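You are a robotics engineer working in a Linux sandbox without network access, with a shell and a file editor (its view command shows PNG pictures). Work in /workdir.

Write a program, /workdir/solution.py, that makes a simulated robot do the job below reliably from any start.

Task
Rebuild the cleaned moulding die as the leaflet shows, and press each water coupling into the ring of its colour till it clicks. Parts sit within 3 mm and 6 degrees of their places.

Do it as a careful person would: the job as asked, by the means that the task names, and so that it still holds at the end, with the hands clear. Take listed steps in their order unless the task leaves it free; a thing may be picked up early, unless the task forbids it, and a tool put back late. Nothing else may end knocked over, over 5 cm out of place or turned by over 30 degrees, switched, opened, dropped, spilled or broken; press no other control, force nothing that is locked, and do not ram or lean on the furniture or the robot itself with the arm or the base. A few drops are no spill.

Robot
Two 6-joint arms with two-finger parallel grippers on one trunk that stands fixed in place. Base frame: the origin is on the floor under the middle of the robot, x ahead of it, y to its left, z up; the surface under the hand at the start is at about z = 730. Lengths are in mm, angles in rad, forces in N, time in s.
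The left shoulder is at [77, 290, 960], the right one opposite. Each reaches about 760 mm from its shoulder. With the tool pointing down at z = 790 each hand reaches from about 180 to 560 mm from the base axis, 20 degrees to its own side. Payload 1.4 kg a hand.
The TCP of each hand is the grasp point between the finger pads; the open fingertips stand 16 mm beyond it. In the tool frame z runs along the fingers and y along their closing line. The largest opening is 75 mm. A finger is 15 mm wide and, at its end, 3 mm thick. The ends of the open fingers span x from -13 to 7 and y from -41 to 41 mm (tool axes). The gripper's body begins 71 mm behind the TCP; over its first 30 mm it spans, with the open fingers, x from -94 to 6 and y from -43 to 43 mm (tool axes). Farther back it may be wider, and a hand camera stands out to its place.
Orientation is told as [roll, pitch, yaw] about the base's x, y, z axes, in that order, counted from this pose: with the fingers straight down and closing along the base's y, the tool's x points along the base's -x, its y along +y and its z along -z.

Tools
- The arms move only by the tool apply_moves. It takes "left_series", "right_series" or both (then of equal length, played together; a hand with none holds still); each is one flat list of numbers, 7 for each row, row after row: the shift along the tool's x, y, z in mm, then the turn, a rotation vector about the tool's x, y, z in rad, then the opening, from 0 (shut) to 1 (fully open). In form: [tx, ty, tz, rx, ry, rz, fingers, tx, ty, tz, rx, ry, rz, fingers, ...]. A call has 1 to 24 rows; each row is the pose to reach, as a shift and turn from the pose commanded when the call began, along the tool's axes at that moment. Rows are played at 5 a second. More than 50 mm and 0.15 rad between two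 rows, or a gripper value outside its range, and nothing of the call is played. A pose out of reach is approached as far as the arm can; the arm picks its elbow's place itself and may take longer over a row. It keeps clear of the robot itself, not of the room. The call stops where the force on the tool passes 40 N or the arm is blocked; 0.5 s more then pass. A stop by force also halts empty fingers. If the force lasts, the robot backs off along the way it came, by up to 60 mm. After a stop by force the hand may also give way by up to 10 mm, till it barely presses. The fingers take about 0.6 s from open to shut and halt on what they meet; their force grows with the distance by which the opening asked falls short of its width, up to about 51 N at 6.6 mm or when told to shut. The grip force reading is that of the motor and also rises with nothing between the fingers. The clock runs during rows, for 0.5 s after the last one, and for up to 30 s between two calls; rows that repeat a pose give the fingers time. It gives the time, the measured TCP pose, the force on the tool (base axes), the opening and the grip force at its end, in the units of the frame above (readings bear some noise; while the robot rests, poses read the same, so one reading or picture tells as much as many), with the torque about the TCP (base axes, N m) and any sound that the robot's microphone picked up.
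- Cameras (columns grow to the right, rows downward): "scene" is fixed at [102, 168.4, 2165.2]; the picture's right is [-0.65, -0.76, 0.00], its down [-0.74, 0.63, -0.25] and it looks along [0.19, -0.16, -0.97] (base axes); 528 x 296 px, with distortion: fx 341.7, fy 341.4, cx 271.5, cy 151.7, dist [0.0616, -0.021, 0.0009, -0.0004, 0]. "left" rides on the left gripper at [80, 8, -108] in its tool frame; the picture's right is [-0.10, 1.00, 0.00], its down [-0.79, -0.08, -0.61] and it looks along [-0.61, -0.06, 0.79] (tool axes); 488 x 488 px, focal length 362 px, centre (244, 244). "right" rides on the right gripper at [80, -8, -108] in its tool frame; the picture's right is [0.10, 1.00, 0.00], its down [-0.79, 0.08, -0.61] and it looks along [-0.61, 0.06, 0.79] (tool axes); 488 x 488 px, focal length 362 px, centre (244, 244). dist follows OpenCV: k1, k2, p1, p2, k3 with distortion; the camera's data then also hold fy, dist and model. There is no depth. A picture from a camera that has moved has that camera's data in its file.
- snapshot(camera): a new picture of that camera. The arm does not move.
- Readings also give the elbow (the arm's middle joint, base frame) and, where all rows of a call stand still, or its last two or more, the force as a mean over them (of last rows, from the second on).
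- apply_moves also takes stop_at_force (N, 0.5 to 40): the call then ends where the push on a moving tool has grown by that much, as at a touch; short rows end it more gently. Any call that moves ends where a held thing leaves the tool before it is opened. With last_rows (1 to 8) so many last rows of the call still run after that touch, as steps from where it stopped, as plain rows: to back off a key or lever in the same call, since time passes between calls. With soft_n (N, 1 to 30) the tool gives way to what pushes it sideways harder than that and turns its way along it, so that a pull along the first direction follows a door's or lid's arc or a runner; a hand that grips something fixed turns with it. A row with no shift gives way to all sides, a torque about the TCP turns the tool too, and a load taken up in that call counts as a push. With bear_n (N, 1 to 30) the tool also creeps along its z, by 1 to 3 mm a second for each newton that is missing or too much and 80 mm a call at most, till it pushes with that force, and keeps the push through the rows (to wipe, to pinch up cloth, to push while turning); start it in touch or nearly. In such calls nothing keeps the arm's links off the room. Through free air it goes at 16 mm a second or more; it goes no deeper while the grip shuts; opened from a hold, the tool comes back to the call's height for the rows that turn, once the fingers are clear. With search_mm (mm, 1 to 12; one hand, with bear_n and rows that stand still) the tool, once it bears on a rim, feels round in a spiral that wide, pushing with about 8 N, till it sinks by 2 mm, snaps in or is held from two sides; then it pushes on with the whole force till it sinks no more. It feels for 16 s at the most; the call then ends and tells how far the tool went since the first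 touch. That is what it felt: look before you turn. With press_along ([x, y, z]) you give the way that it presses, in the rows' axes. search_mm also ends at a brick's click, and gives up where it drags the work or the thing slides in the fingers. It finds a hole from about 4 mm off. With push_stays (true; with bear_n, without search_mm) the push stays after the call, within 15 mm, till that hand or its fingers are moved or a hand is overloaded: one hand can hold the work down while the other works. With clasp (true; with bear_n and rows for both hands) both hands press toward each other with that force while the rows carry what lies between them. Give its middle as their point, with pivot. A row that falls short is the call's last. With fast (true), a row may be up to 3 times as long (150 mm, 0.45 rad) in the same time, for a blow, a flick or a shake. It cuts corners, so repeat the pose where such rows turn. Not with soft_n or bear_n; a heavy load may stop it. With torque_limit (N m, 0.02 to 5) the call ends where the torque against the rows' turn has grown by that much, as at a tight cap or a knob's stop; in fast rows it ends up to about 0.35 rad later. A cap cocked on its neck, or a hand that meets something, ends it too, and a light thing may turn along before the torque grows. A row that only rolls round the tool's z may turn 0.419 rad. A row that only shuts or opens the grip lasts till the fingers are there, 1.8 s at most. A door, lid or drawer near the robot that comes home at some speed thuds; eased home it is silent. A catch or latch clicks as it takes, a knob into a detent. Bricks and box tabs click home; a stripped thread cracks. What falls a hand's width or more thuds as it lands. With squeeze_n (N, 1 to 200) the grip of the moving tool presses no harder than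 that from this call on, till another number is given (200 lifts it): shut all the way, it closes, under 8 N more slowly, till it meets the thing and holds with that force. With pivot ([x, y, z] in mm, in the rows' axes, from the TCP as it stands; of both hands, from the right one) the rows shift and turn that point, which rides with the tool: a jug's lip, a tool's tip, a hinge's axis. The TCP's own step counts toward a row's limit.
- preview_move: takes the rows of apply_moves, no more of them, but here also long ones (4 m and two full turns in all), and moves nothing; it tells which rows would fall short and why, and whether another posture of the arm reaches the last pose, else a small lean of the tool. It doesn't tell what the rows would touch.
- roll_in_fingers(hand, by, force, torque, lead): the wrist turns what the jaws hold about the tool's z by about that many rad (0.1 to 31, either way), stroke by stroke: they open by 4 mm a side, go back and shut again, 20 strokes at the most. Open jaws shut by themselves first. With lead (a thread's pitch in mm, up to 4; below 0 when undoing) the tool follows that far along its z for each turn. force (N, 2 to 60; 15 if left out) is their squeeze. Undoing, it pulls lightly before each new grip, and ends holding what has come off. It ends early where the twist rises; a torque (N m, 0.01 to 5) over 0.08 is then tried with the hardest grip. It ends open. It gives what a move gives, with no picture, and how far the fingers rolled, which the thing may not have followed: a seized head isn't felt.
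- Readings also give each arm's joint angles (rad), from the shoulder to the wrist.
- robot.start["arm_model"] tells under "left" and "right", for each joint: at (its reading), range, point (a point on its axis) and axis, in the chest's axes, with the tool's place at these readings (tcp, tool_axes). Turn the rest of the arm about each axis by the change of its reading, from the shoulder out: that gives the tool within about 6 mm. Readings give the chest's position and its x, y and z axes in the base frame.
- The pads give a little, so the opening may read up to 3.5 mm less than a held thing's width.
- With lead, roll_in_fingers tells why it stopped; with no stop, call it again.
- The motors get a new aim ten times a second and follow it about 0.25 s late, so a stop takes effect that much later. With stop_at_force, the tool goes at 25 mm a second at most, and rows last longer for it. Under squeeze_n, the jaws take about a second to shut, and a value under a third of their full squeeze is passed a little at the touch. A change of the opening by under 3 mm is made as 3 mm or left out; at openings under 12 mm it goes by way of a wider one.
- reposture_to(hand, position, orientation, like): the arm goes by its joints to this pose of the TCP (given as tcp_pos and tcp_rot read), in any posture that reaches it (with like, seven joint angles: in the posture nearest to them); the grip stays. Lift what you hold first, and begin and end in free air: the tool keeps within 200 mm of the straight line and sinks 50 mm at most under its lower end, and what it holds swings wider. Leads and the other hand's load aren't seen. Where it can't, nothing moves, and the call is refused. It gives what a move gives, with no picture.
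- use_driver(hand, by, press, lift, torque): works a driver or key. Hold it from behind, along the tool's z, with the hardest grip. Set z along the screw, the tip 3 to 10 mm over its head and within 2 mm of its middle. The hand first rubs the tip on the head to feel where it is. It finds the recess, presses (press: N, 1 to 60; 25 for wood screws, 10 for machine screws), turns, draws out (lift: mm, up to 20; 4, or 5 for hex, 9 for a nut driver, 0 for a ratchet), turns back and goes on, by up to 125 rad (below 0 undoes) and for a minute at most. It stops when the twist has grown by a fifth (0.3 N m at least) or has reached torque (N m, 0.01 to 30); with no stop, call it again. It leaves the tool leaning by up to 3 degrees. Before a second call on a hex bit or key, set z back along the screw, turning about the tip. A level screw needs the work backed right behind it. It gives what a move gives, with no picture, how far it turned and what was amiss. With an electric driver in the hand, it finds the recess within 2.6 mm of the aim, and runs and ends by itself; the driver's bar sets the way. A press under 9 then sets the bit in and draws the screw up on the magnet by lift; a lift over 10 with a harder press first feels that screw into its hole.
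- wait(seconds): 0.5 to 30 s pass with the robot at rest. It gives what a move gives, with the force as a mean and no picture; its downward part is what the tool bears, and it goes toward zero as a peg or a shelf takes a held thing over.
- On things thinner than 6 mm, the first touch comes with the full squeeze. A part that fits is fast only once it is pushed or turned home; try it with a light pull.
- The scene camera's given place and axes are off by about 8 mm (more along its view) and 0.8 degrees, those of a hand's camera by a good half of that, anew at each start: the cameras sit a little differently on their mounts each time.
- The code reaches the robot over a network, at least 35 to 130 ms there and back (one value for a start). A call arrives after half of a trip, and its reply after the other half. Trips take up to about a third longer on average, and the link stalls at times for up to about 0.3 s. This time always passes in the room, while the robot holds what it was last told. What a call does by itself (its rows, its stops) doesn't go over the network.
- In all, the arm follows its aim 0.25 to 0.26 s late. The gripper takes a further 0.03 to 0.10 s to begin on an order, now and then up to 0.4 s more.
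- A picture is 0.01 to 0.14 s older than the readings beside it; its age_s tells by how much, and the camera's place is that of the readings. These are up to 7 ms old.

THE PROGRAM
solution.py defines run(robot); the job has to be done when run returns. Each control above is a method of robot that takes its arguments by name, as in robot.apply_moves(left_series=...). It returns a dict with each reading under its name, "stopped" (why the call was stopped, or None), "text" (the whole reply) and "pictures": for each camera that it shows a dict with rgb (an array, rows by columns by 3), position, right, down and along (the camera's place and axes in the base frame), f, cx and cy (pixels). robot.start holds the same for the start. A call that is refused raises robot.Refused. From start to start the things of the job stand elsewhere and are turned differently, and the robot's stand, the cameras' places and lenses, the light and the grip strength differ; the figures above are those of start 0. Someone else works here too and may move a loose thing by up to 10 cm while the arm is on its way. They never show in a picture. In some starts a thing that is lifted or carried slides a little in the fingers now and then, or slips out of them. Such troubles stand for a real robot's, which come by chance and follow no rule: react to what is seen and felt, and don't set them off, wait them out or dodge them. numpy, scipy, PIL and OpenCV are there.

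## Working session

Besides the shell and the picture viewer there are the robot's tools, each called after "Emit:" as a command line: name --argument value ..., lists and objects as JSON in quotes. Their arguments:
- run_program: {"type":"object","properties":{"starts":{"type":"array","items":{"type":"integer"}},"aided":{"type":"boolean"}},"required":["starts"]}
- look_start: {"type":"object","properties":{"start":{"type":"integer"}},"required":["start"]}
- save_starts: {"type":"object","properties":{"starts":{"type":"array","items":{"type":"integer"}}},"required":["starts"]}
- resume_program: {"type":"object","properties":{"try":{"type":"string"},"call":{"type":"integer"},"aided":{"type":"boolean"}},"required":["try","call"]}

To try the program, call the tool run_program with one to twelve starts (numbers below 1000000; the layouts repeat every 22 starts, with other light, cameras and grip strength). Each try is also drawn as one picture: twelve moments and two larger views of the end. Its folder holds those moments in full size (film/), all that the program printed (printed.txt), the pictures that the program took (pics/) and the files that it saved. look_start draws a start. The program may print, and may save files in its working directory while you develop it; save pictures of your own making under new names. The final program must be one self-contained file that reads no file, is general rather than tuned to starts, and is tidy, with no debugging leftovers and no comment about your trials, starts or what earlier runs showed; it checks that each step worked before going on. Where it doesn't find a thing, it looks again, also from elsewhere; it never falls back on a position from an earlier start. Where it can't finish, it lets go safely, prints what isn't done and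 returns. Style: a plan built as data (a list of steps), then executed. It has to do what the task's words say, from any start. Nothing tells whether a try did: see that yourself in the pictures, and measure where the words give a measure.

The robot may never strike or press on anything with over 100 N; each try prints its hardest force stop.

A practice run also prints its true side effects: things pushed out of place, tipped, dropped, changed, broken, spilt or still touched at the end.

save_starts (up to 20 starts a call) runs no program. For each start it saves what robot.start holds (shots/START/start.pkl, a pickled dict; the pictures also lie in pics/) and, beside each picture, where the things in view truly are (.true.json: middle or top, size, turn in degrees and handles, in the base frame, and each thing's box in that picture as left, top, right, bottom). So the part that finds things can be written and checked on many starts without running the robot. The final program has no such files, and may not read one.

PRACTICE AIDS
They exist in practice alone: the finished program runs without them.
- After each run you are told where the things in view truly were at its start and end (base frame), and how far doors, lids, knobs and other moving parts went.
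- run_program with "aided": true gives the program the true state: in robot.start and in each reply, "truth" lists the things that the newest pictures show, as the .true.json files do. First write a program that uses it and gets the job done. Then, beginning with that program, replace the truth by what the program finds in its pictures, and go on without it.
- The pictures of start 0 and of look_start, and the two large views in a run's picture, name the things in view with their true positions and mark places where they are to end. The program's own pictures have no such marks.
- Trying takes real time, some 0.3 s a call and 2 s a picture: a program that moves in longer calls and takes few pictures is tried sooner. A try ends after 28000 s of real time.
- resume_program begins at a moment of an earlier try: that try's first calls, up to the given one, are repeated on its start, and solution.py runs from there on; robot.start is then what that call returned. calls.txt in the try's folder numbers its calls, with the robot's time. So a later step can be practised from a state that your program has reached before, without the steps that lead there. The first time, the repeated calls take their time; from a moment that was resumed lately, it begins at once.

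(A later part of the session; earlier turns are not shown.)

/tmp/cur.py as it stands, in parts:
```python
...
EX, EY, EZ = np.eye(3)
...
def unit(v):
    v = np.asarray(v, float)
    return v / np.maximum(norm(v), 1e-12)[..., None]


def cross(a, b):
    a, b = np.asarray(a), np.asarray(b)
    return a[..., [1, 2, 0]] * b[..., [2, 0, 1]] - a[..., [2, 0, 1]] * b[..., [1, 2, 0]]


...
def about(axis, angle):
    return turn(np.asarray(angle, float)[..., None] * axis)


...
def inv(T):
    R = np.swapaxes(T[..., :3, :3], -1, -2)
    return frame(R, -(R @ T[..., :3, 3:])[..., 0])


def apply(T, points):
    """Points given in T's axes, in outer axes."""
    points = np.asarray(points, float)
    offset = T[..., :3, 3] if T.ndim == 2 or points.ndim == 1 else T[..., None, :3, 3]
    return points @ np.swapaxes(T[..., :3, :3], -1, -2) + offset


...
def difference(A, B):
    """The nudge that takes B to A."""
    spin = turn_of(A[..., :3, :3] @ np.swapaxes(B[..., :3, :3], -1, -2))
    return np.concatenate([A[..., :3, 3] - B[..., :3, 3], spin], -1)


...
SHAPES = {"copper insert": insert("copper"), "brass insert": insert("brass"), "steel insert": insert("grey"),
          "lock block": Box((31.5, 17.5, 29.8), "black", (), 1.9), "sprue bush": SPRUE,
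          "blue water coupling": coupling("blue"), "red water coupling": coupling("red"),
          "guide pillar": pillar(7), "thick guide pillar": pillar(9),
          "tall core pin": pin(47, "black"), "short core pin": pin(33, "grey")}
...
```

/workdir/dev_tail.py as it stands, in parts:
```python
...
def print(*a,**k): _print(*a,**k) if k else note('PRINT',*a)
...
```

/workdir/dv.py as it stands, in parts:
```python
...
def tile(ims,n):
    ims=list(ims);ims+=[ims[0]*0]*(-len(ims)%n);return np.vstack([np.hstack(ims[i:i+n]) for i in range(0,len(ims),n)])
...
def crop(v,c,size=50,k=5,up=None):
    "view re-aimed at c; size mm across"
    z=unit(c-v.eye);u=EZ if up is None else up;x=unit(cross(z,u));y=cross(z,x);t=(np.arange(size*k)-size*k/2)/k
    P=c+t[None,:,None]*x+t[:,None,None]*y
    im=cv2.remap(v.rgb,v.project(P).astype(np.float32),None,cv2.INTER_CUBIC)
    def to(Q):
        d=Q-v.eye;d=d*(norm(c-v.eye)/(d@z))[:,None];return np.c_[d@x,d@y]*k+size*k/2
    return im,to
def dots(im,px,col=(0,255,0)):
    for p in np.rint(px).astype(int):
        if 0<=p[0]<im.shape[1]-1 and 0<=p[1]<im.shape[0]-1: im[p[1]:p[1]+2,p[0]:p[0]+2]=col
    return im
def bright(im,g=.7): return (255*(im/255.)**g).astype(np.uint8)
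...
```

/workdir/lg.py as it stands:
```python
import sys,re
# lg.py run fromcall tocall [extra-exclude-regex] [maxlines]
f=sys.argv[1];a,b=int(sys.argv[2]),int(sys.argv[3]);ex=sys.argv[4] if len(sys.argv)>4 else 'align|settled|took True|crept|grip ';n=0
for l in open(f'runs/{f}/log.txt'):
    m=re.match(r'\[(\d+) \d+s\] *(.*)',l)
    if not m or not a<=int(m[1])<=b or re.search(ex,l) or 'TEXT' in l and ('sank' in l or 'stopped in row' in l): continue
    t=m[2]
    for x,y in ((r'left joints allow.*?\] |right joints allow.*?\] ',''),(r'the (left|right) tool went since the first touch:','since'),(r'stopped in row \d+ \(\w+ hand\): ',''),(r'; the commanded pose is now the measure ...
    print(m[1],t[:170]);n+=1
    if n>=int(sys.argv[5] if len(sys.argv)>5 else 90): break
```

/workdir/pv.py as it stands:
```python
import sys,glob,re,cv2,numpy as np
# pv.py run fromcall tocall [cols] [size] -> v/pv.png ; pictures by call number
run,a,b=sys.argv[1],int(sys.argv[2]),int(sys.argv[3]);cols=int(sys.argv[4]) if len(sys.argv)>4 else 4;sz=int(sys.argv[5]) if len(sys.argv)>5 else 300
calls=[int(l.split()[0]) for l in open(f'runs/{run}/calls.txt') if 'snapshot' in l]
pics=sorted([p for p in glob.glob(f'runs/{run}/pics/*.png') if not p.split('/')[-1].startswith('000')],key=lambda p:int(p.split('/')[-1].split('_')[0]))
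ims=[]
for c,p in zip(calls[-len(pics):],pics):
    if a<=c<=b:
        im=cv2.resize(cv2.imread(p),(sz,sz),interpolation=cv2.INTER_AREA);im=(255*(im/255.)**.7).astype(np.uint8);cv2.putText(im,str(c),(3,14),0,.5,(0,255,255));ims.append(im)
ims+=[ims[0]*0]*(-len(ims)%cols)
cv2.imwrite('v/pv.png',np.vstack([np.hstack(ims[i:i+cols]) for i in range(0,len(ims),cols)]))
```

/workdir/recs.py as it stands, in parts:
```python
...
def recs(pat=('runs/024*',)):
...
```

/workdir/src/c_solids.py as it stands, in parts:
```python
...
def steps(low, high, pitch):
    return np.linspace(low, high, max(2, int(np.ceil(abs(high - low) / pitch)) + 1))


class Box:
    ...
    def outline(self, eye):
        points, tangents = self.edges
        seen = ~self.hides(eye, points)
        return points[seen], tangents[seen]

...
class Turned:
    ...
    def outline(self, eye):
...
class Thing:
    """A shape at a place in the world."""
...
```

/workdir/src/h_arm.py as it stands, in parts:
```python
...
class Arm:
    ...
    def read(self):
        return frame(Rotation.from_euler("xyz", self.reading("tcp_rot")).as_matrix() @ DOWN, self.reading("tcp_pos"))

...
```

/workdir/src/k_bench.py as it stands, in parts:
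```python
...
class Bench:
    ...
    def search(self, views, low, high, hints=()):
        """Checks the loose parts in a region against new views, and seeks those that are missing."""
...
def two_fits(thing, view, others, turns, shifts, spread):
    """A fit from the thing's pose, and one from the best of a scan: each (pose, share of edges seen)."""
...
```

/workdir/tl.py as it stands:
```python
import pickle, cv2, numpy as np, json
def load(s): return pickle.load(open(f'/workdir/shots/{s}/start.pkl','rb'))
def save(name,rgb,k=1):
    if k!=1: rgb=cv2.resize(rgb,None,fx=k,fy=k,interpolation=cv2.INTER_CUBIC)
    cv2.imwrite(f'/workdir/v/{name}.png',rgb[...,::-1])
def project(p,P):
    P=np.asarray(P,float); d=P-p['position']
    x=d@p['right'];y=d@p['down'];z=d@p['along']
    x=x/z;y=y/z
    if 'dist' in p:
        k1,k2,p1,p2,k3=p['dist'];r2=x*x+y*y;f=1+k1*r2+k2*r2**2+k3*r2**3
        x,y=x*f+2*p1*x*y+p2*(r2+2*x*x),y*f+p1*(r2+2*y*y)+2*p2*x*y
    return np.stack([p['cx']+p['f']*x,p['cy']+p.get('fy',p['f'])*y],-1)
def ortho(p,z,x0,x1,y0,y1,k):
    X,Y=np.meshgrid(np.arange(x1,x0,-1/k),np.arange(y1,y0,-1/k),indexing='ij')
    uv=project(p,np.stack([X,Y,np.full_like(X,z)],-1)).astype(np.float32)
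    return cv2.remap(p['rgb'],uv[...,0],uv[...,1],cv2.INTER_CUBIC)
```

```bash
cd /workdir && cat > t20.py <<'E'
exec(open('dv.py').read());exec(open('recs.py').read())
ims=[]
for r in recs(['runs/025*']):
    if r['tag']!='hand': continue
    sh=SHAPES[r['name']];v=r['view'];held=r['prior']
    if r['err']<1.8 and r['share']>.58: continue
    across=unit(cross(EY,held[:3,3]-v.eye))
    near,far=two_fits(Thing(sh,held),v,[],about(EY,steps(-.3,.3,.05)),steps(-7,7,.7)[:,None]*across,[.6,.4,.6,.005,.012,.005])
    tr=apply(inv(r['tool']),np.array(r['t']['centre'])-r['die']) if r['t'] else np.zeros(3)
    print(r['dir'][-7:],r['pic'],r['name'][:9],f"near {near[1]:.2f}",(near[0][:3,3]-tr).round(1),f"far {far[1]:.2f}",(far[0][:3,3]-tr).round(1),np.degrees(difference(far[0],held)[4]).round(1),'axis.view',round(float(unit(held[:3,3]-v.eye)@held[:3,2]),2))
    im,to=crop(v,held[:3,3],70,3,EX);im=bright(im);dots(im,to(Thing(sh,near[0]).outline(v.eye)[0][::2]));dots(im,to(Thing(sh,far[0]).outline(v.eye)[0][::2]),(255,0,0));cv2.putText(im,r['dir'][-2:]+' '+str(r['pic']),(2,12),0,.45,(255,255,0));ims.append(im)
save('t',tile(ims[:30],6))
E
ulimit -v 2500000; export OMP_NUM_THREADS=1; python3 t20.py
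```

```text
_start0 179 blue wate near 0.63 [ 4.6 -0.2 11.7] far 0.65 [ 5.1 -0.2 12. ] 2.8 axis.view 0.82
_start0 217 blue wate near 0.52 [-2.4 -0.8  1.1] far 0.81 [-1.1 -0.9  1.8] -0.1 axis.view 0.19
_start0 219 blue wate near 0.80 [-1.2 -0.4  2.1] far 0.80 [-1.2 -0.4  2.1] -0.2 axis.view 0.17
_start0 307 red water near 0.69 [ 4.   0.2 13. ] far 0.67 [ 3.9  0.1 13. ] -8.5 axis.view 0.31
_start0 347 red water near 0.74 [ 0.9  0.3 13.8] far 0.62 [ 2.8  0.2 15.6] 14.5 axis.view -0.89
_start0 352 red water near 0.74 [ 1.1  0.4 13.7] far 0.64 [ 1.   0.3 14. ] 2.4 axis.view -0.89
_start0 396 red water near 0.60 [-0.4  0.2 11. ] far 0.60 [-0.3  0.2 11. ] 0.5 axis.view 0.77
_start0 432 red water near 0.75 [ 3.6  0.2 12.7] far 0.76 [ 3.6  0.2 12.9] -0.2 axis.view 0.19
_start0 434 red water near 0.71 [ 3.4  0.3 12.8] far 0.71 [ 3.4  0.3 12.8] -0.3 axis.view 0.18
_start0 474 red water near 0.77 [ 1.2  0.4 12.7] far 0.78 [ 1.3  0.4 13.1] 2.4 axis.view -0.83
_start0 477 red water near 0.83 [ 1.2  0.4 12.7] far 0.72 [ 2.1  0.5 13.6] 8.2 axis.view -0.83
_start0 524 blue wate near 0.76 [15.6  0.4  9.8] far 0.76 [15.6  0.4  9.8] 0.2 axis.view -0.5
_start0 838 guide pil near 0.14 [-1.5 -0.8 -2.4] far 0.53 [-1.4 -0.1 -2. ] 16.9 axis.view -0.81
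start10 250 blue wate near 0.60 [-1.8  0.1  1.5] far 0.63 [-0.   0.2  3.1] 14.3 axis.view -0.88
start10 255 blue wate near 0.60 [-1.1 -0.2  1.9] far 0.60 [ 0.8 -0.1  3.9] 16.5 axis.view -0.88
start10 423 red water near 0.60 [ 1.7 -1.6 -0.7] far 0.60 [ 1.5 -1.5 -1. ] -0.1 axis.view -0.85
start10 463 red water near 0.57 [ 0.2 -0.1  0. ] far 0.57 [ 0.3 -0.1  0.1] 5.6 axis.view 0.08
start10 508 red water near 0.56 [-1.4 -0.6  1.1] far 0.52 [ 0.8 -0.8  2.7] 11.2 axis.view -0.93
start10 511 red water near 0.57 [-1.4  0.1  1.6] far 0.58 [ 0.8 -0.2  3. ] 11.4 axis.view -0.93
start10 595 red water near 0.59 [-1.4 -0.   1.3] far 0.64 [-1.3  0.4  1.1] 3.1 axis.view 0.94
start10 637 red water near 0.78 [ 4.2  0.1 13.8] far 0.75 [ 4.4  0.1 14. ] 2.8 axis.view 0.06
start10 680 red water near 0.56 [-0.9 -0.1 13.3] far 0.58 [ 0.8 -0.4 14.7] 11.6 axis.view -0.93
start10 683 red water near 0.52 [-0.9 -0.1 13.3] far 0.49 [ 1.4 -0.3 14.8] 11.2 axis.view -0.93
start10 777 blue wate near 0.75 [  33.2   66.9 -203.2] far 0.72 [  33.2   66.8 -203. ] 2.9 axis.view 0.06
start10 779 blue wate near 0.73 [  55.1   65.  -196.5] far 0.75 [  55.3   64.8 -196.3] 2.6 axis.view 0.06
start10 781 blue wate near 0.76 [  83.9   65.4 -184.4] far 0.80 [  84.    65.3 -184.2] 2.7 axis.view 0.06
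start10 822 blue wate near 0.48 [-1.6 -0.4  0.3] far 0.52 [ 1.7 -0.7  2.6] 17.4 axis.view -0.97
start10 825 blue wate near 0.54 [-0.9 -0.1  0.6] far 0.51 [ 2.4 -0.3  2.9] 17.3 axis.view -0.97
start11 173 blue wate near 0.65 [ 1.6 -0.2 11.6] far 0.69 [ 1.2 -0.2 11.7] -2.5 axis.view 0.67
start11 209 blue wate near 0.77 [ 3.4  0.  13.9] far 0.69 [ 3.5 -0.  14.4] 5.3 axis.view 0.05
start11 249 blue wate near 0.83 [ 0.1  0.3 10.8] far 0.79 [-0.4  0.3 10.4] -2.6 axis.view -0.83
start11 253 blue wate near 0.84 [ 0.1  0.3 10.9] far 0.66 [ 2.2  0.2 12.2] 14.2 axis.view -0.83
start11 349 red water near 0.75 [-1.2  0.   2. ] far 0.79 [-1.3  0.   2.1] -2.9 axis.view 0.16
start11 591 red water near 0.80 [-1.7  0.2  0.7] far 0.60 [0.5 0.1 1.9] 14.7 axis.view -0.81
start11 731 blue wate near 0.73 [ 3.5  0.1 13.8] far 0.72 [ 3.7  0.2 13.9] 2.9 axis.view 0.06
start11 733 blue wate near 0.72 [ 3.4  0.2 13.9] far 0.65 [ 3.7  0.1 13.9] 2.7 axis.view 0.06
start12 324 red water near 0.78 [ 3.9  0.1 15.1] far 0.75 [ 3.9 -0.  15.2] 2.6 axis.view 0.14
start12 601 blue wate near 0.75 [  34.2  117.3 -175.7] far 0.76 [  34.2  117.3 -175.5] 2.6 axis.view 0.0
start12 855 guide pil near 0.21 [-3.5 -0.5 -1.4] far 0.43 [-6.4 -0.6 -3.3] -16.4 axis.view -0.98
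start12 858 guide pil near 0.17 [-3.3 -0.2 -1.8] far 0.40 [-6.1 -0.1 -3.6] -16.4 axis.view -0.98
start12 929 guide pil near 0.23 [-3.9 -0.1 -1.8] far 0.41 [-6.8 -0.2 -3.5] -16.3 axis.view -0.98
start12 932 guide pil near 0.22 [-3.6 -0.7 -1.7] far 0.46 [-6.4 -0.3 -3.6] -16.4 axis.view -0.98
start12 993 guide pil near 0.21 [-4.   0.3 -2.1] far 0.60 [-5.9  0.8 -3.2] -13.5 axis.view -0.98
start12 996 guide pil near 0.30 [-3.3 -0.3 -1.8] far 0.60 [-6.2 -0.  -3.7] -16.5 axis.view -0.98
start12 1049 guide pil near 0.82 [-1.2 -0.3  1.8] far 0.39 [ 1.5 -1.   3.5] 6.6 axis.view -0.83
_start2 172 blue wate near 0.61 [ 7.2 -0.5  9.6] far 0.63 [ 6.9 -0.2  9.3] 0.1 axis.view 0.76
_start2 205 blue wate near 0.74 [ 4.7 -0.1 12.6] far 0.64 [ 4.4 -0.  12.7] -2.6 axis.view 0.35
_start2 286 blue wate near 0.80 [-0.4  0.1 12.4] far 0.60 [ 2.3 -0.3 13.7] 17.6 axis.view -0.84
_start2 289 blue wate near 0.83 [-0.5  0.1 12.5] far 0.63 [ 1.7 -0.3 13.7] 14.3 axis.view -0.83
_start2 334 red water near 0.70 [ 3.4 -0.  11.9] far 0.69 [ 3.5 -0.  11.7] -0.0 axis.view 0.36
_start2 336 red water near 0.73 [ 3.3 -0.1 12.2] far 0.73 [ 3.3 -0.1 12.2] 0.2 axis.view 0.36
_start2 381 red water near 0.36 [ 0.9 -0.  11.9] far 0.62 [-1.7  0.1 10.6] 2.4 axis.view -0.84
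_start2 383 red water near 0.68 [-1.9  0.2 10.7] far 0.66 [-0.2 -0.  12. ] 14.0 axis.view -0.8
_start2 386 red water near 0.70 [-1.8  0.2 10.8] far 0.58 [ 0.4  0.1 12.3] 17.2 axis.view -0.81
_start2 431 red water near 0.80 [-0.8 -0.1 12.8] far 0.61 [-1.1 -0.1 12.6] -2.5 axis.view -0.7
_start2 469 red water near 0.74 [ 2.8  0.5 12.6] far 0.74 [ 2.8  0.5 12.5] -0.1 axis.view 0.29
_start2 512 red water near 0.83 [ 0.6  0.1 11.1] far 0.80 [ 0.8  0.1 11.3] 2.3 axis.view -0.79
_start2 517 red water near 0.83 [ 0.5  0.1 11.1] far 0.82 [ 0.8  0.2 11.4] 2.5 axis.view -0.79
_start2 557 blue wate near 0.61 [ 1.3 -0.2 11.6] far 0.54 [ 0.9 -0.2 11.2] -2.4 axis.view 0.79
_start2 598 blue wate near 0.63 [ -45.7 -163.2  -76.9] far 0.64 [ -45.7 -163.3  -76.9] 0.1 axis.view 0.35
_start2 638 blue wate near 0.77 [120.6  15.8 -27.7] far 0.51 [123.6  15.6 -25.5] 14.3 axis.view -0.8
_start2 642 blue wate near 0.79 [118.8  15.4 -24. ] far 0.45 [121.9  15.5 -21.7] 14.2 axis.view -0.8
_start3 220 blue wate near 0.68 [ 124.9 -250.3  -17.4] far 0.66 [ 124.9 -250.2  -17.6] -0.1 axis.view -0.53
_start3 258 blue wate near 0.60 [ 4.   0.2 14.4] far 0.65 [ 4.1  0.2 14.3] -5.5 axis.view 0.0
_start3 260 blue wate near 0.63 [ 3.8  0.2 14.5] far 0.63 [ 3.9  0.1 14.6] 5.6 axis.view 0.01
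_start3 262 blue wate near 0.68 [ 3.7  0.2 14.6] far 0.63 [ 3.9  0.2 14.7] 5.5 axis.view 0.01
_start3 302 blue wate near 0.66 [-222.2 -151.6  -95.5] far 0.46 [-219.  -151.6  -93.8] 17.6 axis.view -0.91
_start3 304 blue wate near 0.69 [-220.5 -157.7  -97.9] far 0.52 [-217.8 -157.8  -96. ] 17.1 axis.view -0.91
_start3 308 blue wate near 0.66 [-220.1 -158.4  -96.6] far 0.56 [-217.4 -158.2  -94.8] 16.9 axis.view -0.9
_start3 383 red water near 0.59 [ 1.6 -0.  13.1] far 0.53 [ 4.4 -0.1 14.6] 17.3 axis.view -0.85
_start3 386 red water near 0.66 [ 1.5  0.  13.2] far 0.53 [ 4.3  0.1 14.6] 17.5 axis.view -0.86
_start3 474 red water near 0.44 [ 0.3 -0.2 14. ] far 0.55 [-2.4 -0.1 12.3] -5.7 axis.view 0.05
_start3 515 red water near 0.62 [ 3.5  0.  14. ] far 0.65 [ 3.7  0.  14.1] 5.5 axis.view 0.01
_start3 517 red water near 0.66 [ 3.4  0.1 14.2] far 0.66 [ 3.5  0.1 14.4] 5.4 axis.view 0.01
_start3 519 red water near 0.70 [ 3.4  0.1 14.2] far 0.64 [ 3.6  0.1 14.2] 5.6 axis.view 0.01
_start3 558 red water near 0.55 [ 0.7  0.1 12.9] far 0.62 [ 3.7  0.3 14.8] 17.0 axis.view -0.85
_start3 561 red water near 0.55 [ 0.8  0.  12.9] far 0.60 [ 3.9  0.3 14.8] 17.3 axis.view -0.85
_start3 748 blue wate near 0.55 [ 3.4 -0.2 10.3] far 0.51 [ 2.8 -0.1 10. ] -2.7 axis.view 0.8
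_start3 815 blue wate near 0.65 [ 3.7 -0.1 14.1] far 0.63 [ 3.7 -0.  13.9] -5.5 axis.view 0.01
_start3 817 blue wate near 0.72 [ 3.6 -0.1 14.1] far 0.64 [ 3.8 -0.1 14.1] 5.6 axis.view 0.01
_start3 819 blue wate near 0.71 [ 3.6 -0.  14.2] far 0.61 [ 3.8 -0.  14.2] 5.5 axis.view 0.01
_start3 1008 thick gui near 0.58 [-0.3 -0.2 -1.9] far 0.61 [-0.2 -0.2 -1.5] 0.7 axis.view 0.53
_start8 177 blue wate near 0.79 [-328.6  310.7   75.1] far 0.77 [-328.5  310.7   75.1] 0.1 axis.view -0.73
_start8 217 blue wate near 0.83 [ 4.6 -0.  13.8] far 0.66 [ 4.6  0.1 14.3] 8.5 axis.view -0.02
_start8 259 blue wate near 0.76 [314.2  54.  -58.7] far 0.64 [316.7  54.1 -57.2] 17.3 axis.view -0.84
_start8 262 blue wate near 0.75 [316.1  54.5 -56.9] far 0.72 [318.5  54.5 -55.4] 17.4 axis.view -0.84
_start8 320 red water near 0.69 [-2.2 -0.3 11.7] far 0.69 [-2.2 -0.3 11.7] 0.2 axis.view 0.75
_start8 359 red water near 0.71 [ 4.1 -0.1 13.3] far 0.73 [ 4.2 -0.1 13.5] 2.7 axis.view 0.02
_start8 397 red water near 0.78 [ 46.5  56.  -62.2] far 0.61 [ 48.6  56.  -61. ] 14.6 axis.view -0.84
_start8 402 red water near 0.77 [ 44.7  55.8 -62.9] far 0.57 [ 48.   55.7 -61. ] 14.5 axis.view -0.83
_start8 515 red water near 0.50 [0.6 0.3 1.3] far 0.69 [1.3 0.9 1.9] 13.9 axis.view -0.84
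_start8 518 red water near 0.58 [1.9 0.4 1.4] far 0.69 [-0.4  0.3  0.4] -12.4 axis.view -0.68
_start8 602 blue wate near 0.57 [ 0.3  0.  -0.1] far 0.56 [-0.1  0.1 -0.2] -14.3 axis.view -0.06
_start9 263 blue wate near 0.72 [  56.6  318.8 -296. ] far 0.72 [  56.6  318.8 -296.1] -0.1 axis.view 0.16
_start9 265 blue wate near 0.83 [  93.3  319.  -284.8] far 0.79 [  93.3  318.9 -285. ] -2.6 axis.view 0.16
_start9 304 blue wate near 0.64 [ 318.4 -208.6  -57.7] far 0.69 [ 318.6 -208.8  -57.8] 8.2 axis.view -0.84
_start9 307 blue wate near 0.62 [ 316.5 -210.3  -55.5] far 0.76 [ 316.7 -210.5  -55.6] 8.2 axis.view -0.84
_start9 550 red water near 0.88 [16.   0.   8.5] far 0.86 [15.7  0.2  8.8] -2.3 axis.view -0.61
_start9 597 red water near 0.72 [ 14.2  18.6 -97. ] far 0.72 [ 14.1  18.6 -96.8] 8.6 axis.view 0.04
_start9 642 red water near 0.73 [ 39.9  -8.5 -18.4] far 0.64 [ 42.6  -8.7 -16.7] 17.5 axis.view -0.9
_start9 647 red water near 0.75 [ 41.1 -11.1 -22. ] far 0.63 [ 43.7 -11.2 -20.2] 17.1 axis.view -0.9
_start9 692 blue wate near 0.69 [-1.5 -0.8  1.5] far 0.75 [-1.6 -0.8  1.5] -11.5 axis.view -0.02
```

View /workdir/v/t.png

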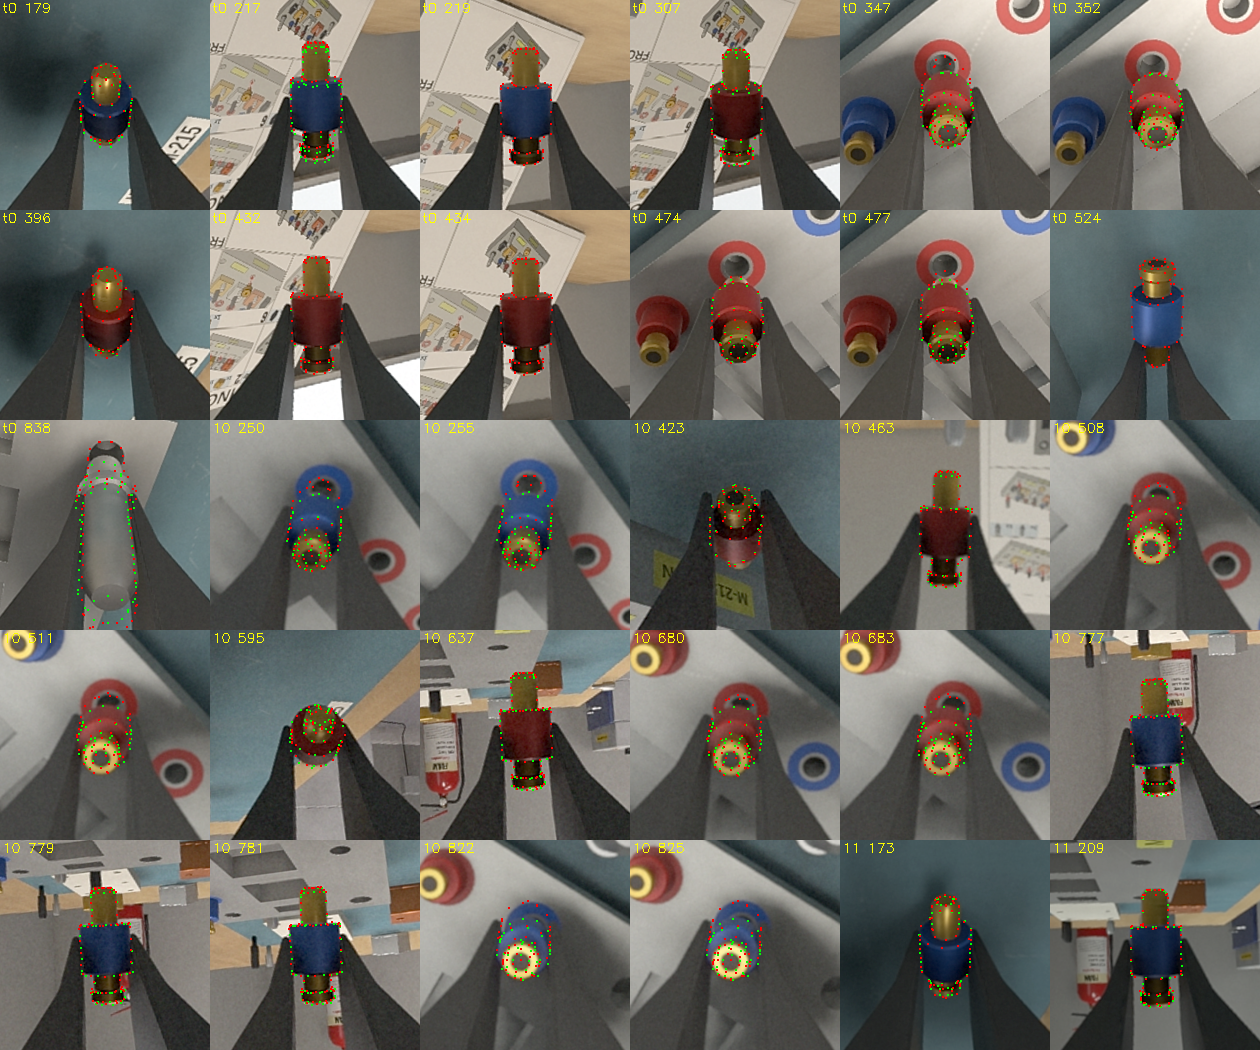

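```bash
cd /workdir && cat > tries.py <<'E'
import sys,re,glob,collections
T=collections.defaultdict(list);M=collections.defaultdict(list)
for f in sorted(sum([glob.glob(f'runs/{p}*/log.txt') for p in sys.argv[1:]],[])):
    n=0;name=None;takes=0
    for l in open(f):
        if 'STEP' in l: name=l.split()[4]+' '+l.split()[5];name='coupling' if 'water' in name else 'pillar' if 'guide' in name else 'insert' if 'insert' in name else name;takes=0
        if 'TAKE' in l: n=0
        if 'took True' in l: takes+=1
        if re.search(r'bear -[0-9.]+ miss \[\S+ +\S+ +-([5-9]|\d\d)',l): n+=1
        if ' enter ' in l: T[name].append(n+1);n=0
        if 'RESULT' in l: M[name].append(takes)
for k in T: print(k,'tries',dict(sorted(collections.Counter(T[k]).items())),'carries',dict(sorted(collections.Counter(M[k]).items())))
E
python3 tries.py 024 025; python3 - <<'E'
import pickle
R=pickle.load(open('/workdir/runs/025_start11/recs.pkl','rb'))
for r in R:
    if r['pic'] in (525,502): print([t for t in r['truth'] if 'red' in t['name']])
E
python3 lg.py 025_start10 296 305 xx; python3 lg.py 025_start10 925 944 xx;python3 lg.py 025_start3 895 946 'align|crept';  python3 lg.py 025_start9 190 204 xx
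```

```text
insert tries {1: 23} carries {0: 1, 1: 18, 2: 5}
short core tries {1: 31, 2: 2, 3: 1, 5: 2, 12: 1, 17: 17} carries {0: 3, 1: 15, 2: 2, 3: 1, 4: 1, 16: 1, 18: 1}
tall core tries {1: 15, 2: 1, 3: 1, 4: 2, 7: 1} carries {0: 3, 1: 15, 3: 1, 4: 1, 5: 1, 7: 1}
lock block tries {1: 10, 2: 3, 3: 1} carries {1: 10, 2: 4}
sprue bush tries {1: 6} carries {1: 6, 2: 1}
coupling tries {1: 25, 2: 2, 4: 1, 5: 1, 6: 1, 8: 1, 15: 1} carries {1: 3, 2: 9, 3: 25, 4: 1}
pillar tries {1: 24, 18: 1} carries {0: 1, 1: 19, 2: 6, 3: 1}
[{'name': 'red water coupling', 'centre': [486.0, 90.0, 780.0], 'size': [17.0, 17.0, 38.0], 'yaw': 89.0, 'tilt': 0, 'foot_top_z': [761.0, 799.0]}, {'name': 'red water coupling', 'centre': [373.0, -38.0, 780.0], 'size': [17.0, 17.0, 38.0], 'yaw': 156.0, 'tilt': 6, 'foot_top_z': [760.0, 800.0]}]
[{'name': 'red water coupling', 'centre': [486.0, 90.0, 780.0], 'size': [17.0, 17.0, 38.0], 'yaw': 89.0, 'tilt': 0, 'foot_top_z': [761.0, 799.0]}, {'name': 'red water coupling', 'centre': [487.0, 51.0, 806.0], 'size': [17.0, 17.0, 38.0], 'yaw': 168.0, 'tilt': 3, 'foot_top_z': [787.0, 826.0]}]
299 crept to [-184.7 -429.1 -18.8] True miss [-6.8 -1.7 -5.6] calls 4 F [-1.9 1.8 11.5]
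304 crept to [-184.7 -429.1 -18.8] True miss [-4.4 -2.2 -4.7] calls 4 F [-2.5 2.9 15.5]
304 PRINT something is in the way at the redC
928 align True 242 moved [0.3 -0.5 -0.4]
932 align True 265 moved [-0.3 0.3 0]
935 align True 444 moved [0.6 0.1 0]
939 align True 132 moved [0.7 0.2 -0.1]
939 align False 133 moved [0.6 0.2 -0.1]
943 align True 221 moved [-0.2 -0.4 -0.1]
943 SEARCHED pillar [-56.5 107.3 15.8] new [('pillar', [-57.2, 107.2, 16.1], 1, 0.68)] missing ['pillar']
943 TAKE pillar [-57.2 107.2 16.1] up1.00 left risk 0.69 lean +0.00 roll +0.00 w16+9 held [0.5 0 5.3] -> [56 108 16] 1
898 fit hand 0.77 d [0 0.1 -0.1] at [2.6 0.1 7.2] ERR [0.4 -0.8 1.2] tilt 0/0
902 settled [-1 0 -2] calls 4
903 fit hand 0.77 d [0 0 0.1] at [2.7 0 7.2] ERR [-0.1 -1.3 0.7] tilt 0/1
903 brought [56 108 16] lean -0.25 early 0
909 bear -1.4 miss [0.4 0 8.1] F [-1.8 -0.5 -1.5]
910 enter [-0.3 1] depth 19.6 F [-1.3 -1.2 -0.1]
912 grip 26 gap 26 N 0 miss [-0.4 0.1 -0.3]
914 fit see 0.31 d [1 0.2 -0.1] at [57 108.2 15.9] ERR [0.9 0.9 -0.1] tilt 1/0
945 SEARCHED pillar [56 108 16] new [('pillar', [56, 108.2, 16.1], 1, 0.72)] missing []
945 RESULT True
945 STEP 17 pillar 56 -108 real 1509
945 TAKE pillar [104.1 -364.2 1] up1.00 right risk 0.70 lean -0.13 roll +0.00 w16+9 held [1.3 0 7.1] -> [56 -108 16] 1
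190 align True 237 moved [0.1 0.3 0]
190 SEARCHED blueC [11.5 -162.5 -26.6] new [('blueC', [-51.4, -163, -26.5], -0.01, 0.82)] missing []
190 took
190 TAKE blueC [-51.4 -163 -26.5] up-0.01 left risk 2.50 lean -0.39 roll +0.13 w17+9 held [4 0 14.7] -> [56 108 7] 1
198 align True 73 moved [-0.8 -0.2 0.1]
198 align False 68 moved [-0.2 -0.3 0.3]
198 fit see 0.80 d [0.4 0.1 0] at [-51 -162.9 -26.5] ERR [1.9 -176.3 0.5] tilt 90/90
201 settled [-0.6 0.6 -2.1] calls 3
203 crept to [-60.1 -165.4 -14.6] False miss [-2.1 6.1 -8.2] calls 2 F [0.1 -0.5 0.9]
203 PRINT something is in the way at the blueC
```

```bash
cd /workdir && python3 lg.py 025_start11 160 265 'align|crept|settled|bear|grip' 20; python3 - <<'E'
import pickle
R=pickle.load(open('/workdir/runs/025_start11/recs.pkl','rb'))
for r in R:
    if r['pic'] in (249,): print([t for t in r['truth'] if 'blue' in t['name']], (r['tool']@r['fit'])[:3,3]+r['die'])
E
python3 lg.py 025_start10 800 930 'align|crept|settled|bear|grip' 20;python3 lg.py 025_start10 278 300 'align' 20; python3 pv.py 025_start9 190 216 4 325
```

```text
165 took True
173 fit hand 0.65 d [-0.3 -0.2 -0.3] at [1.6 -0.2 11.6] 
176 brought [-125 -150 -26.6] lean +0.13 early 0
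185 fit see 0.71 d [1.2 0.1 0] at [-123.8 -149.9 -26.6] 
185 TAKE blueC [-123.8 -149.9 -26.6] up0.01 right risk 2.16 lean -0.52 roll +0.00 w17+9 held [3.8 0 13.4] -> [-56 -108 7] 1
189 fit see 0.76 d [-0.8 -1 -0.1] at [-124.5 -150.9 -26.7] 
201 took True
209 fit hand 0.77 d [-0.6 0 -0.4] at [3.4 0 13.9] 
211 brought [-56 -108 7] lean +0.92 early 1
224 fit see 0.69 d [2.7 2.6 0] at [-53.3 -105.4 7] 
224 TAKE blueC [-53.3 -105.4 7] up1.00 left risk 0.77 lean -0.00 roll +0.00 w17+9 held [0.5 0 12] -> [58 60 7] 1
231 fit see 0.78 d [-0.2 -3.1 -0.1] at [-53.5 -108.5 6.9] 
243 took True
249 fit hand 0.83 d [-0.9 0.3 -0.4] at [0.1 0.3 10.8] 
253 fit hand 0.84 d [0 0 0] at [0.1 0.3 10.9] 
253 brought [58 60 7] lean +0.00 early 0
265 enter [0.4 0.7] depth 10.8 F [0.8 0.5 1.5]
[] [486.65246761 130.81394711 809.13012571]
804 fit see 0.66 d [-0.8 -2.9 -0.1] at [-55.9 -107.9 6.7] ERR [-0.1 -0.1 -0.3] tilt 0/0
816 took True
822 fit hand 0.48 d [-0.4 -0.3 -0.2] at [-2.5 -0.3 12.8] ERR [1.4 -0.4 -0.9] tilt 1/0
825 fit hand 0.54 d [-0.4 -0.2 -0.1] at [-2.6 -0.2 12.8] ERR [0.6 -0.1 -0.9] tilt 0/1
825 brought [58 -60 7] lean -0.39 early 0
832 enter [0.4 -0.2] depth 11.4 F [-1 0.6 1.5]
839 TEXT apply_moves None | heard: snap
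844 fit see 0.42 d [-0.2 0.2 -0.6] at [57.8 -59.8 6.4] ERR [0.1 -0.3 -0.6] tilt 0/0
844 RESULT True
844 STEP 16 pillar 56 108 real 1437
844 TAKE pillar [117.3 -156.9 1] up1.00 right risk 1.80 lean +0.66 roll +0.00 w16+9 held [0.8 0 7.9] -> [-56 108 16] 1
852 fit see 0.77 d [0.6 -0.3 0] at [117.9 -157.3 1.1] ERR [0.7 -0.6 0.1] tilt 0/0
864 took True
871 fit hand 0.85 d [-0.1 0.1 0] at [-0.3 0.1 8.2] ERR [0.6 0.1 -0.1] tilt 0/0
873 brought [-56 108 16] lean +0.66 early 0
888 fit see 0.80 d [-0.4 -0.3 -0.2] at [-56.4 107.7 15.8] ERR [0.4 0.7 -0.2] tilt 0/0
888 TAKE pillar [-56.4 107.7 15.8] up1.00 left risk 0.69 lean -0.00 roll -0.01 w16+9 held [0.5 0 5.3] -> [56 108 16] 1
895 fit see 0.76 d [-0.1 -0.4 0.1] at [-56.5 107.3 15.8] ERR [-0.2 -0.6 -0.2] tilt 0/0
281 fit see 0.69 d [0.7 -1.4 -0.1] at [-177.7 -435.5 -33] ERR [1.4 -0.7 0] tilt 80/78
285 settled [0.2 -0.4 0.3] calls 4
294 crept to [-184.7 -429.1 -18.8] True miss [2.9 -0.3 0.3] calls 9 F [-0.9 0.1 1.2]
299 crept to [-184.7 -429.1 -18.8] True miss [-6.8 -1.7 -5.6] calls 4 F [-1.9 1.8 11.5]
```

View /workdir/v/pv.png

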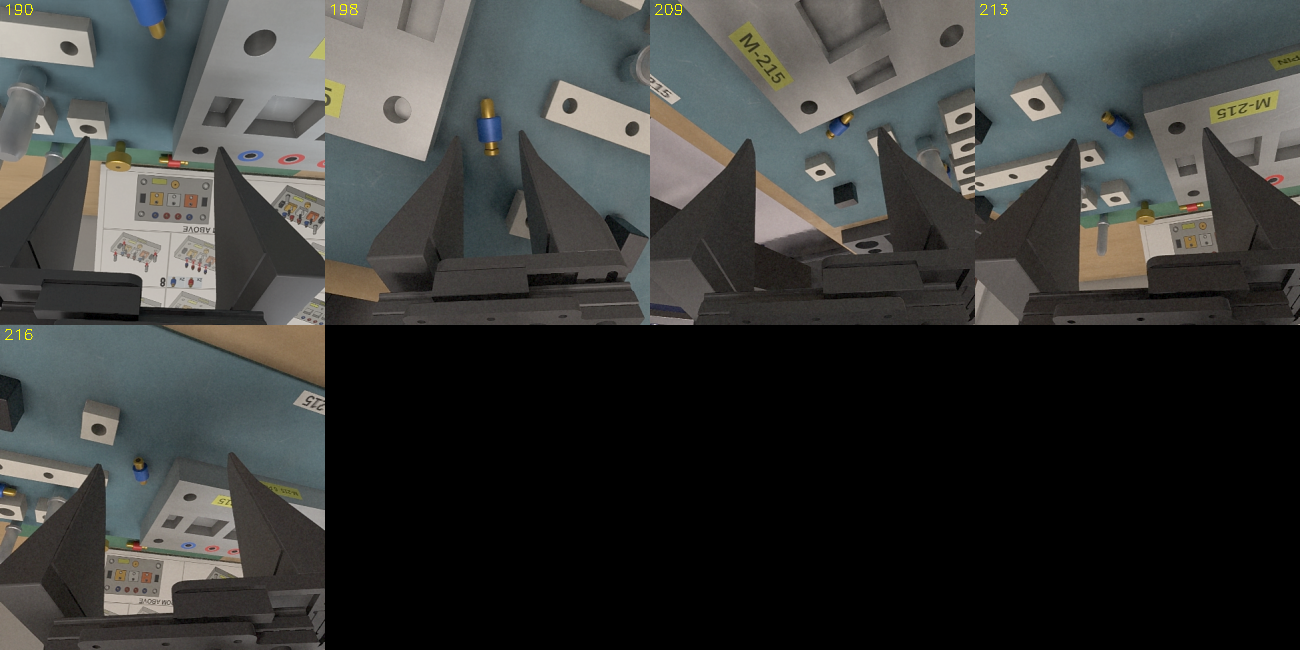

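```bash
cd /workdir && python3 lg.py 025_start10 270 425 'align|settled' 24; python3 pv.py 025_start10 278 325 3 400
```

```text
272 grip 26.8 gap 26.5 N 0.1 miss [0.1 0.5 0]
274 fit see 0.65 d [0.1 -0.1 0.8] at [58.1 59.9 7.8] ERR [0.1 0.2 0.8] tilt 0/0
274 RESULT True
274 STEP 13 redC 58 20 real 512
274 TAKE redC [-178.4 -434.2 -32.9] up0.17 right risk 3.96 lean +0.22 roll +0.13 w17+9 held [-6.1 0 15.9] -> [-125 -30 -26.6] 0
281 fit see 0.69 d [0.7 -1.4 -0.1] at [-177.7 -435.5 -33] ERR [1.4 -0.7 0] tilt 80/78
294 crept to [-184.7 -429.1 -18.8] True miss [2.9 -0.3 0.3] calls 9 F [-0.9 0.1 1.2]
299 crept to [-184.7 -429.1 -18.8] True miss [-6.8 -1.7 -5.6] calls 4 F [-1.9 1.8 11.5]
304 crept to [-184.7 -429.1 -18.8] True miss [-4.4 -2.2 -4.7] calls 4 F [-2.5 2.9 15.5]
304 PRINT something is in the way at the redC
306 grip 34.8 gap 34.5 N 0.1 miss [-0.2 -0.2 -0.7]
340 SEARCHED redC [-177.7 -435.5 -33] new [('redC', [-178.5, -434.2, -33.3], 0.21, 0.76)] missing ['pillar']
340 TAKE redC [-178.5 -434.2 -33.3] up0.21 right risk 3.93 lean +0.18 roll +0.13 w17+9 held [-6.1 0 15.9] -> [-125 -30 -26.6] 0
343 fit see 0.77 d [0.4 0.1 -0.1] at [-178.1 -434.1 -33.4] ERR [0 -0.1 -0.4] tilt 78/78
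354 crept to [-184.8 -428.2 -18.8] True miss [2.7 -1.1 -0.3] calls 9 F [-0.9 0.3 -0.2]
359 crept to [-184.8 -428.2 -18.8] True miss [-7.1 -2 -5.4] calls 4 F [-1.1 1.6 11.7]
364 crept to [-184.8 -428.2 -18.8] True miss [-5.1 -1.5 -4.6] calls 4 F [-2.4 2.7 17.4]
364 PRINT something is in the way at the redC
366 grip 34.8 gap 34.5 N 0.1 miss [-0.2 -0.5 -1.1]
400 SEARCHED redC [-178.1 -434.1 -33.4] new [('redC', [-178.2, -433.9, -33.1], 0.19, 0.76)] missing ['pillar']
400 TAKE redC [-178.2 -433.9 -33.1] up0.19 right risk 3.92 lean +0.19 roll +0.13 w17+9 held [-6.1 0 15.9] -> [-125 -30 -26.6] 0
403 fit see 0.80 d [0.8 -0.1 -0.1] at [-177.4 -434 -33.2] ERR [0.4 0.5 -0.2] tilt 78/78
414 crept to [-184.3 -428.1 -18.8] True miss [1.7 -1.3 -1.9] calls 9 F [-2.4 1 7.5]
415 crept to [-184.3 -428.1 -18.8] True miss [2.3 -1.5 -0.6] calls 1 F [-1.9 1.1 5.3]
```

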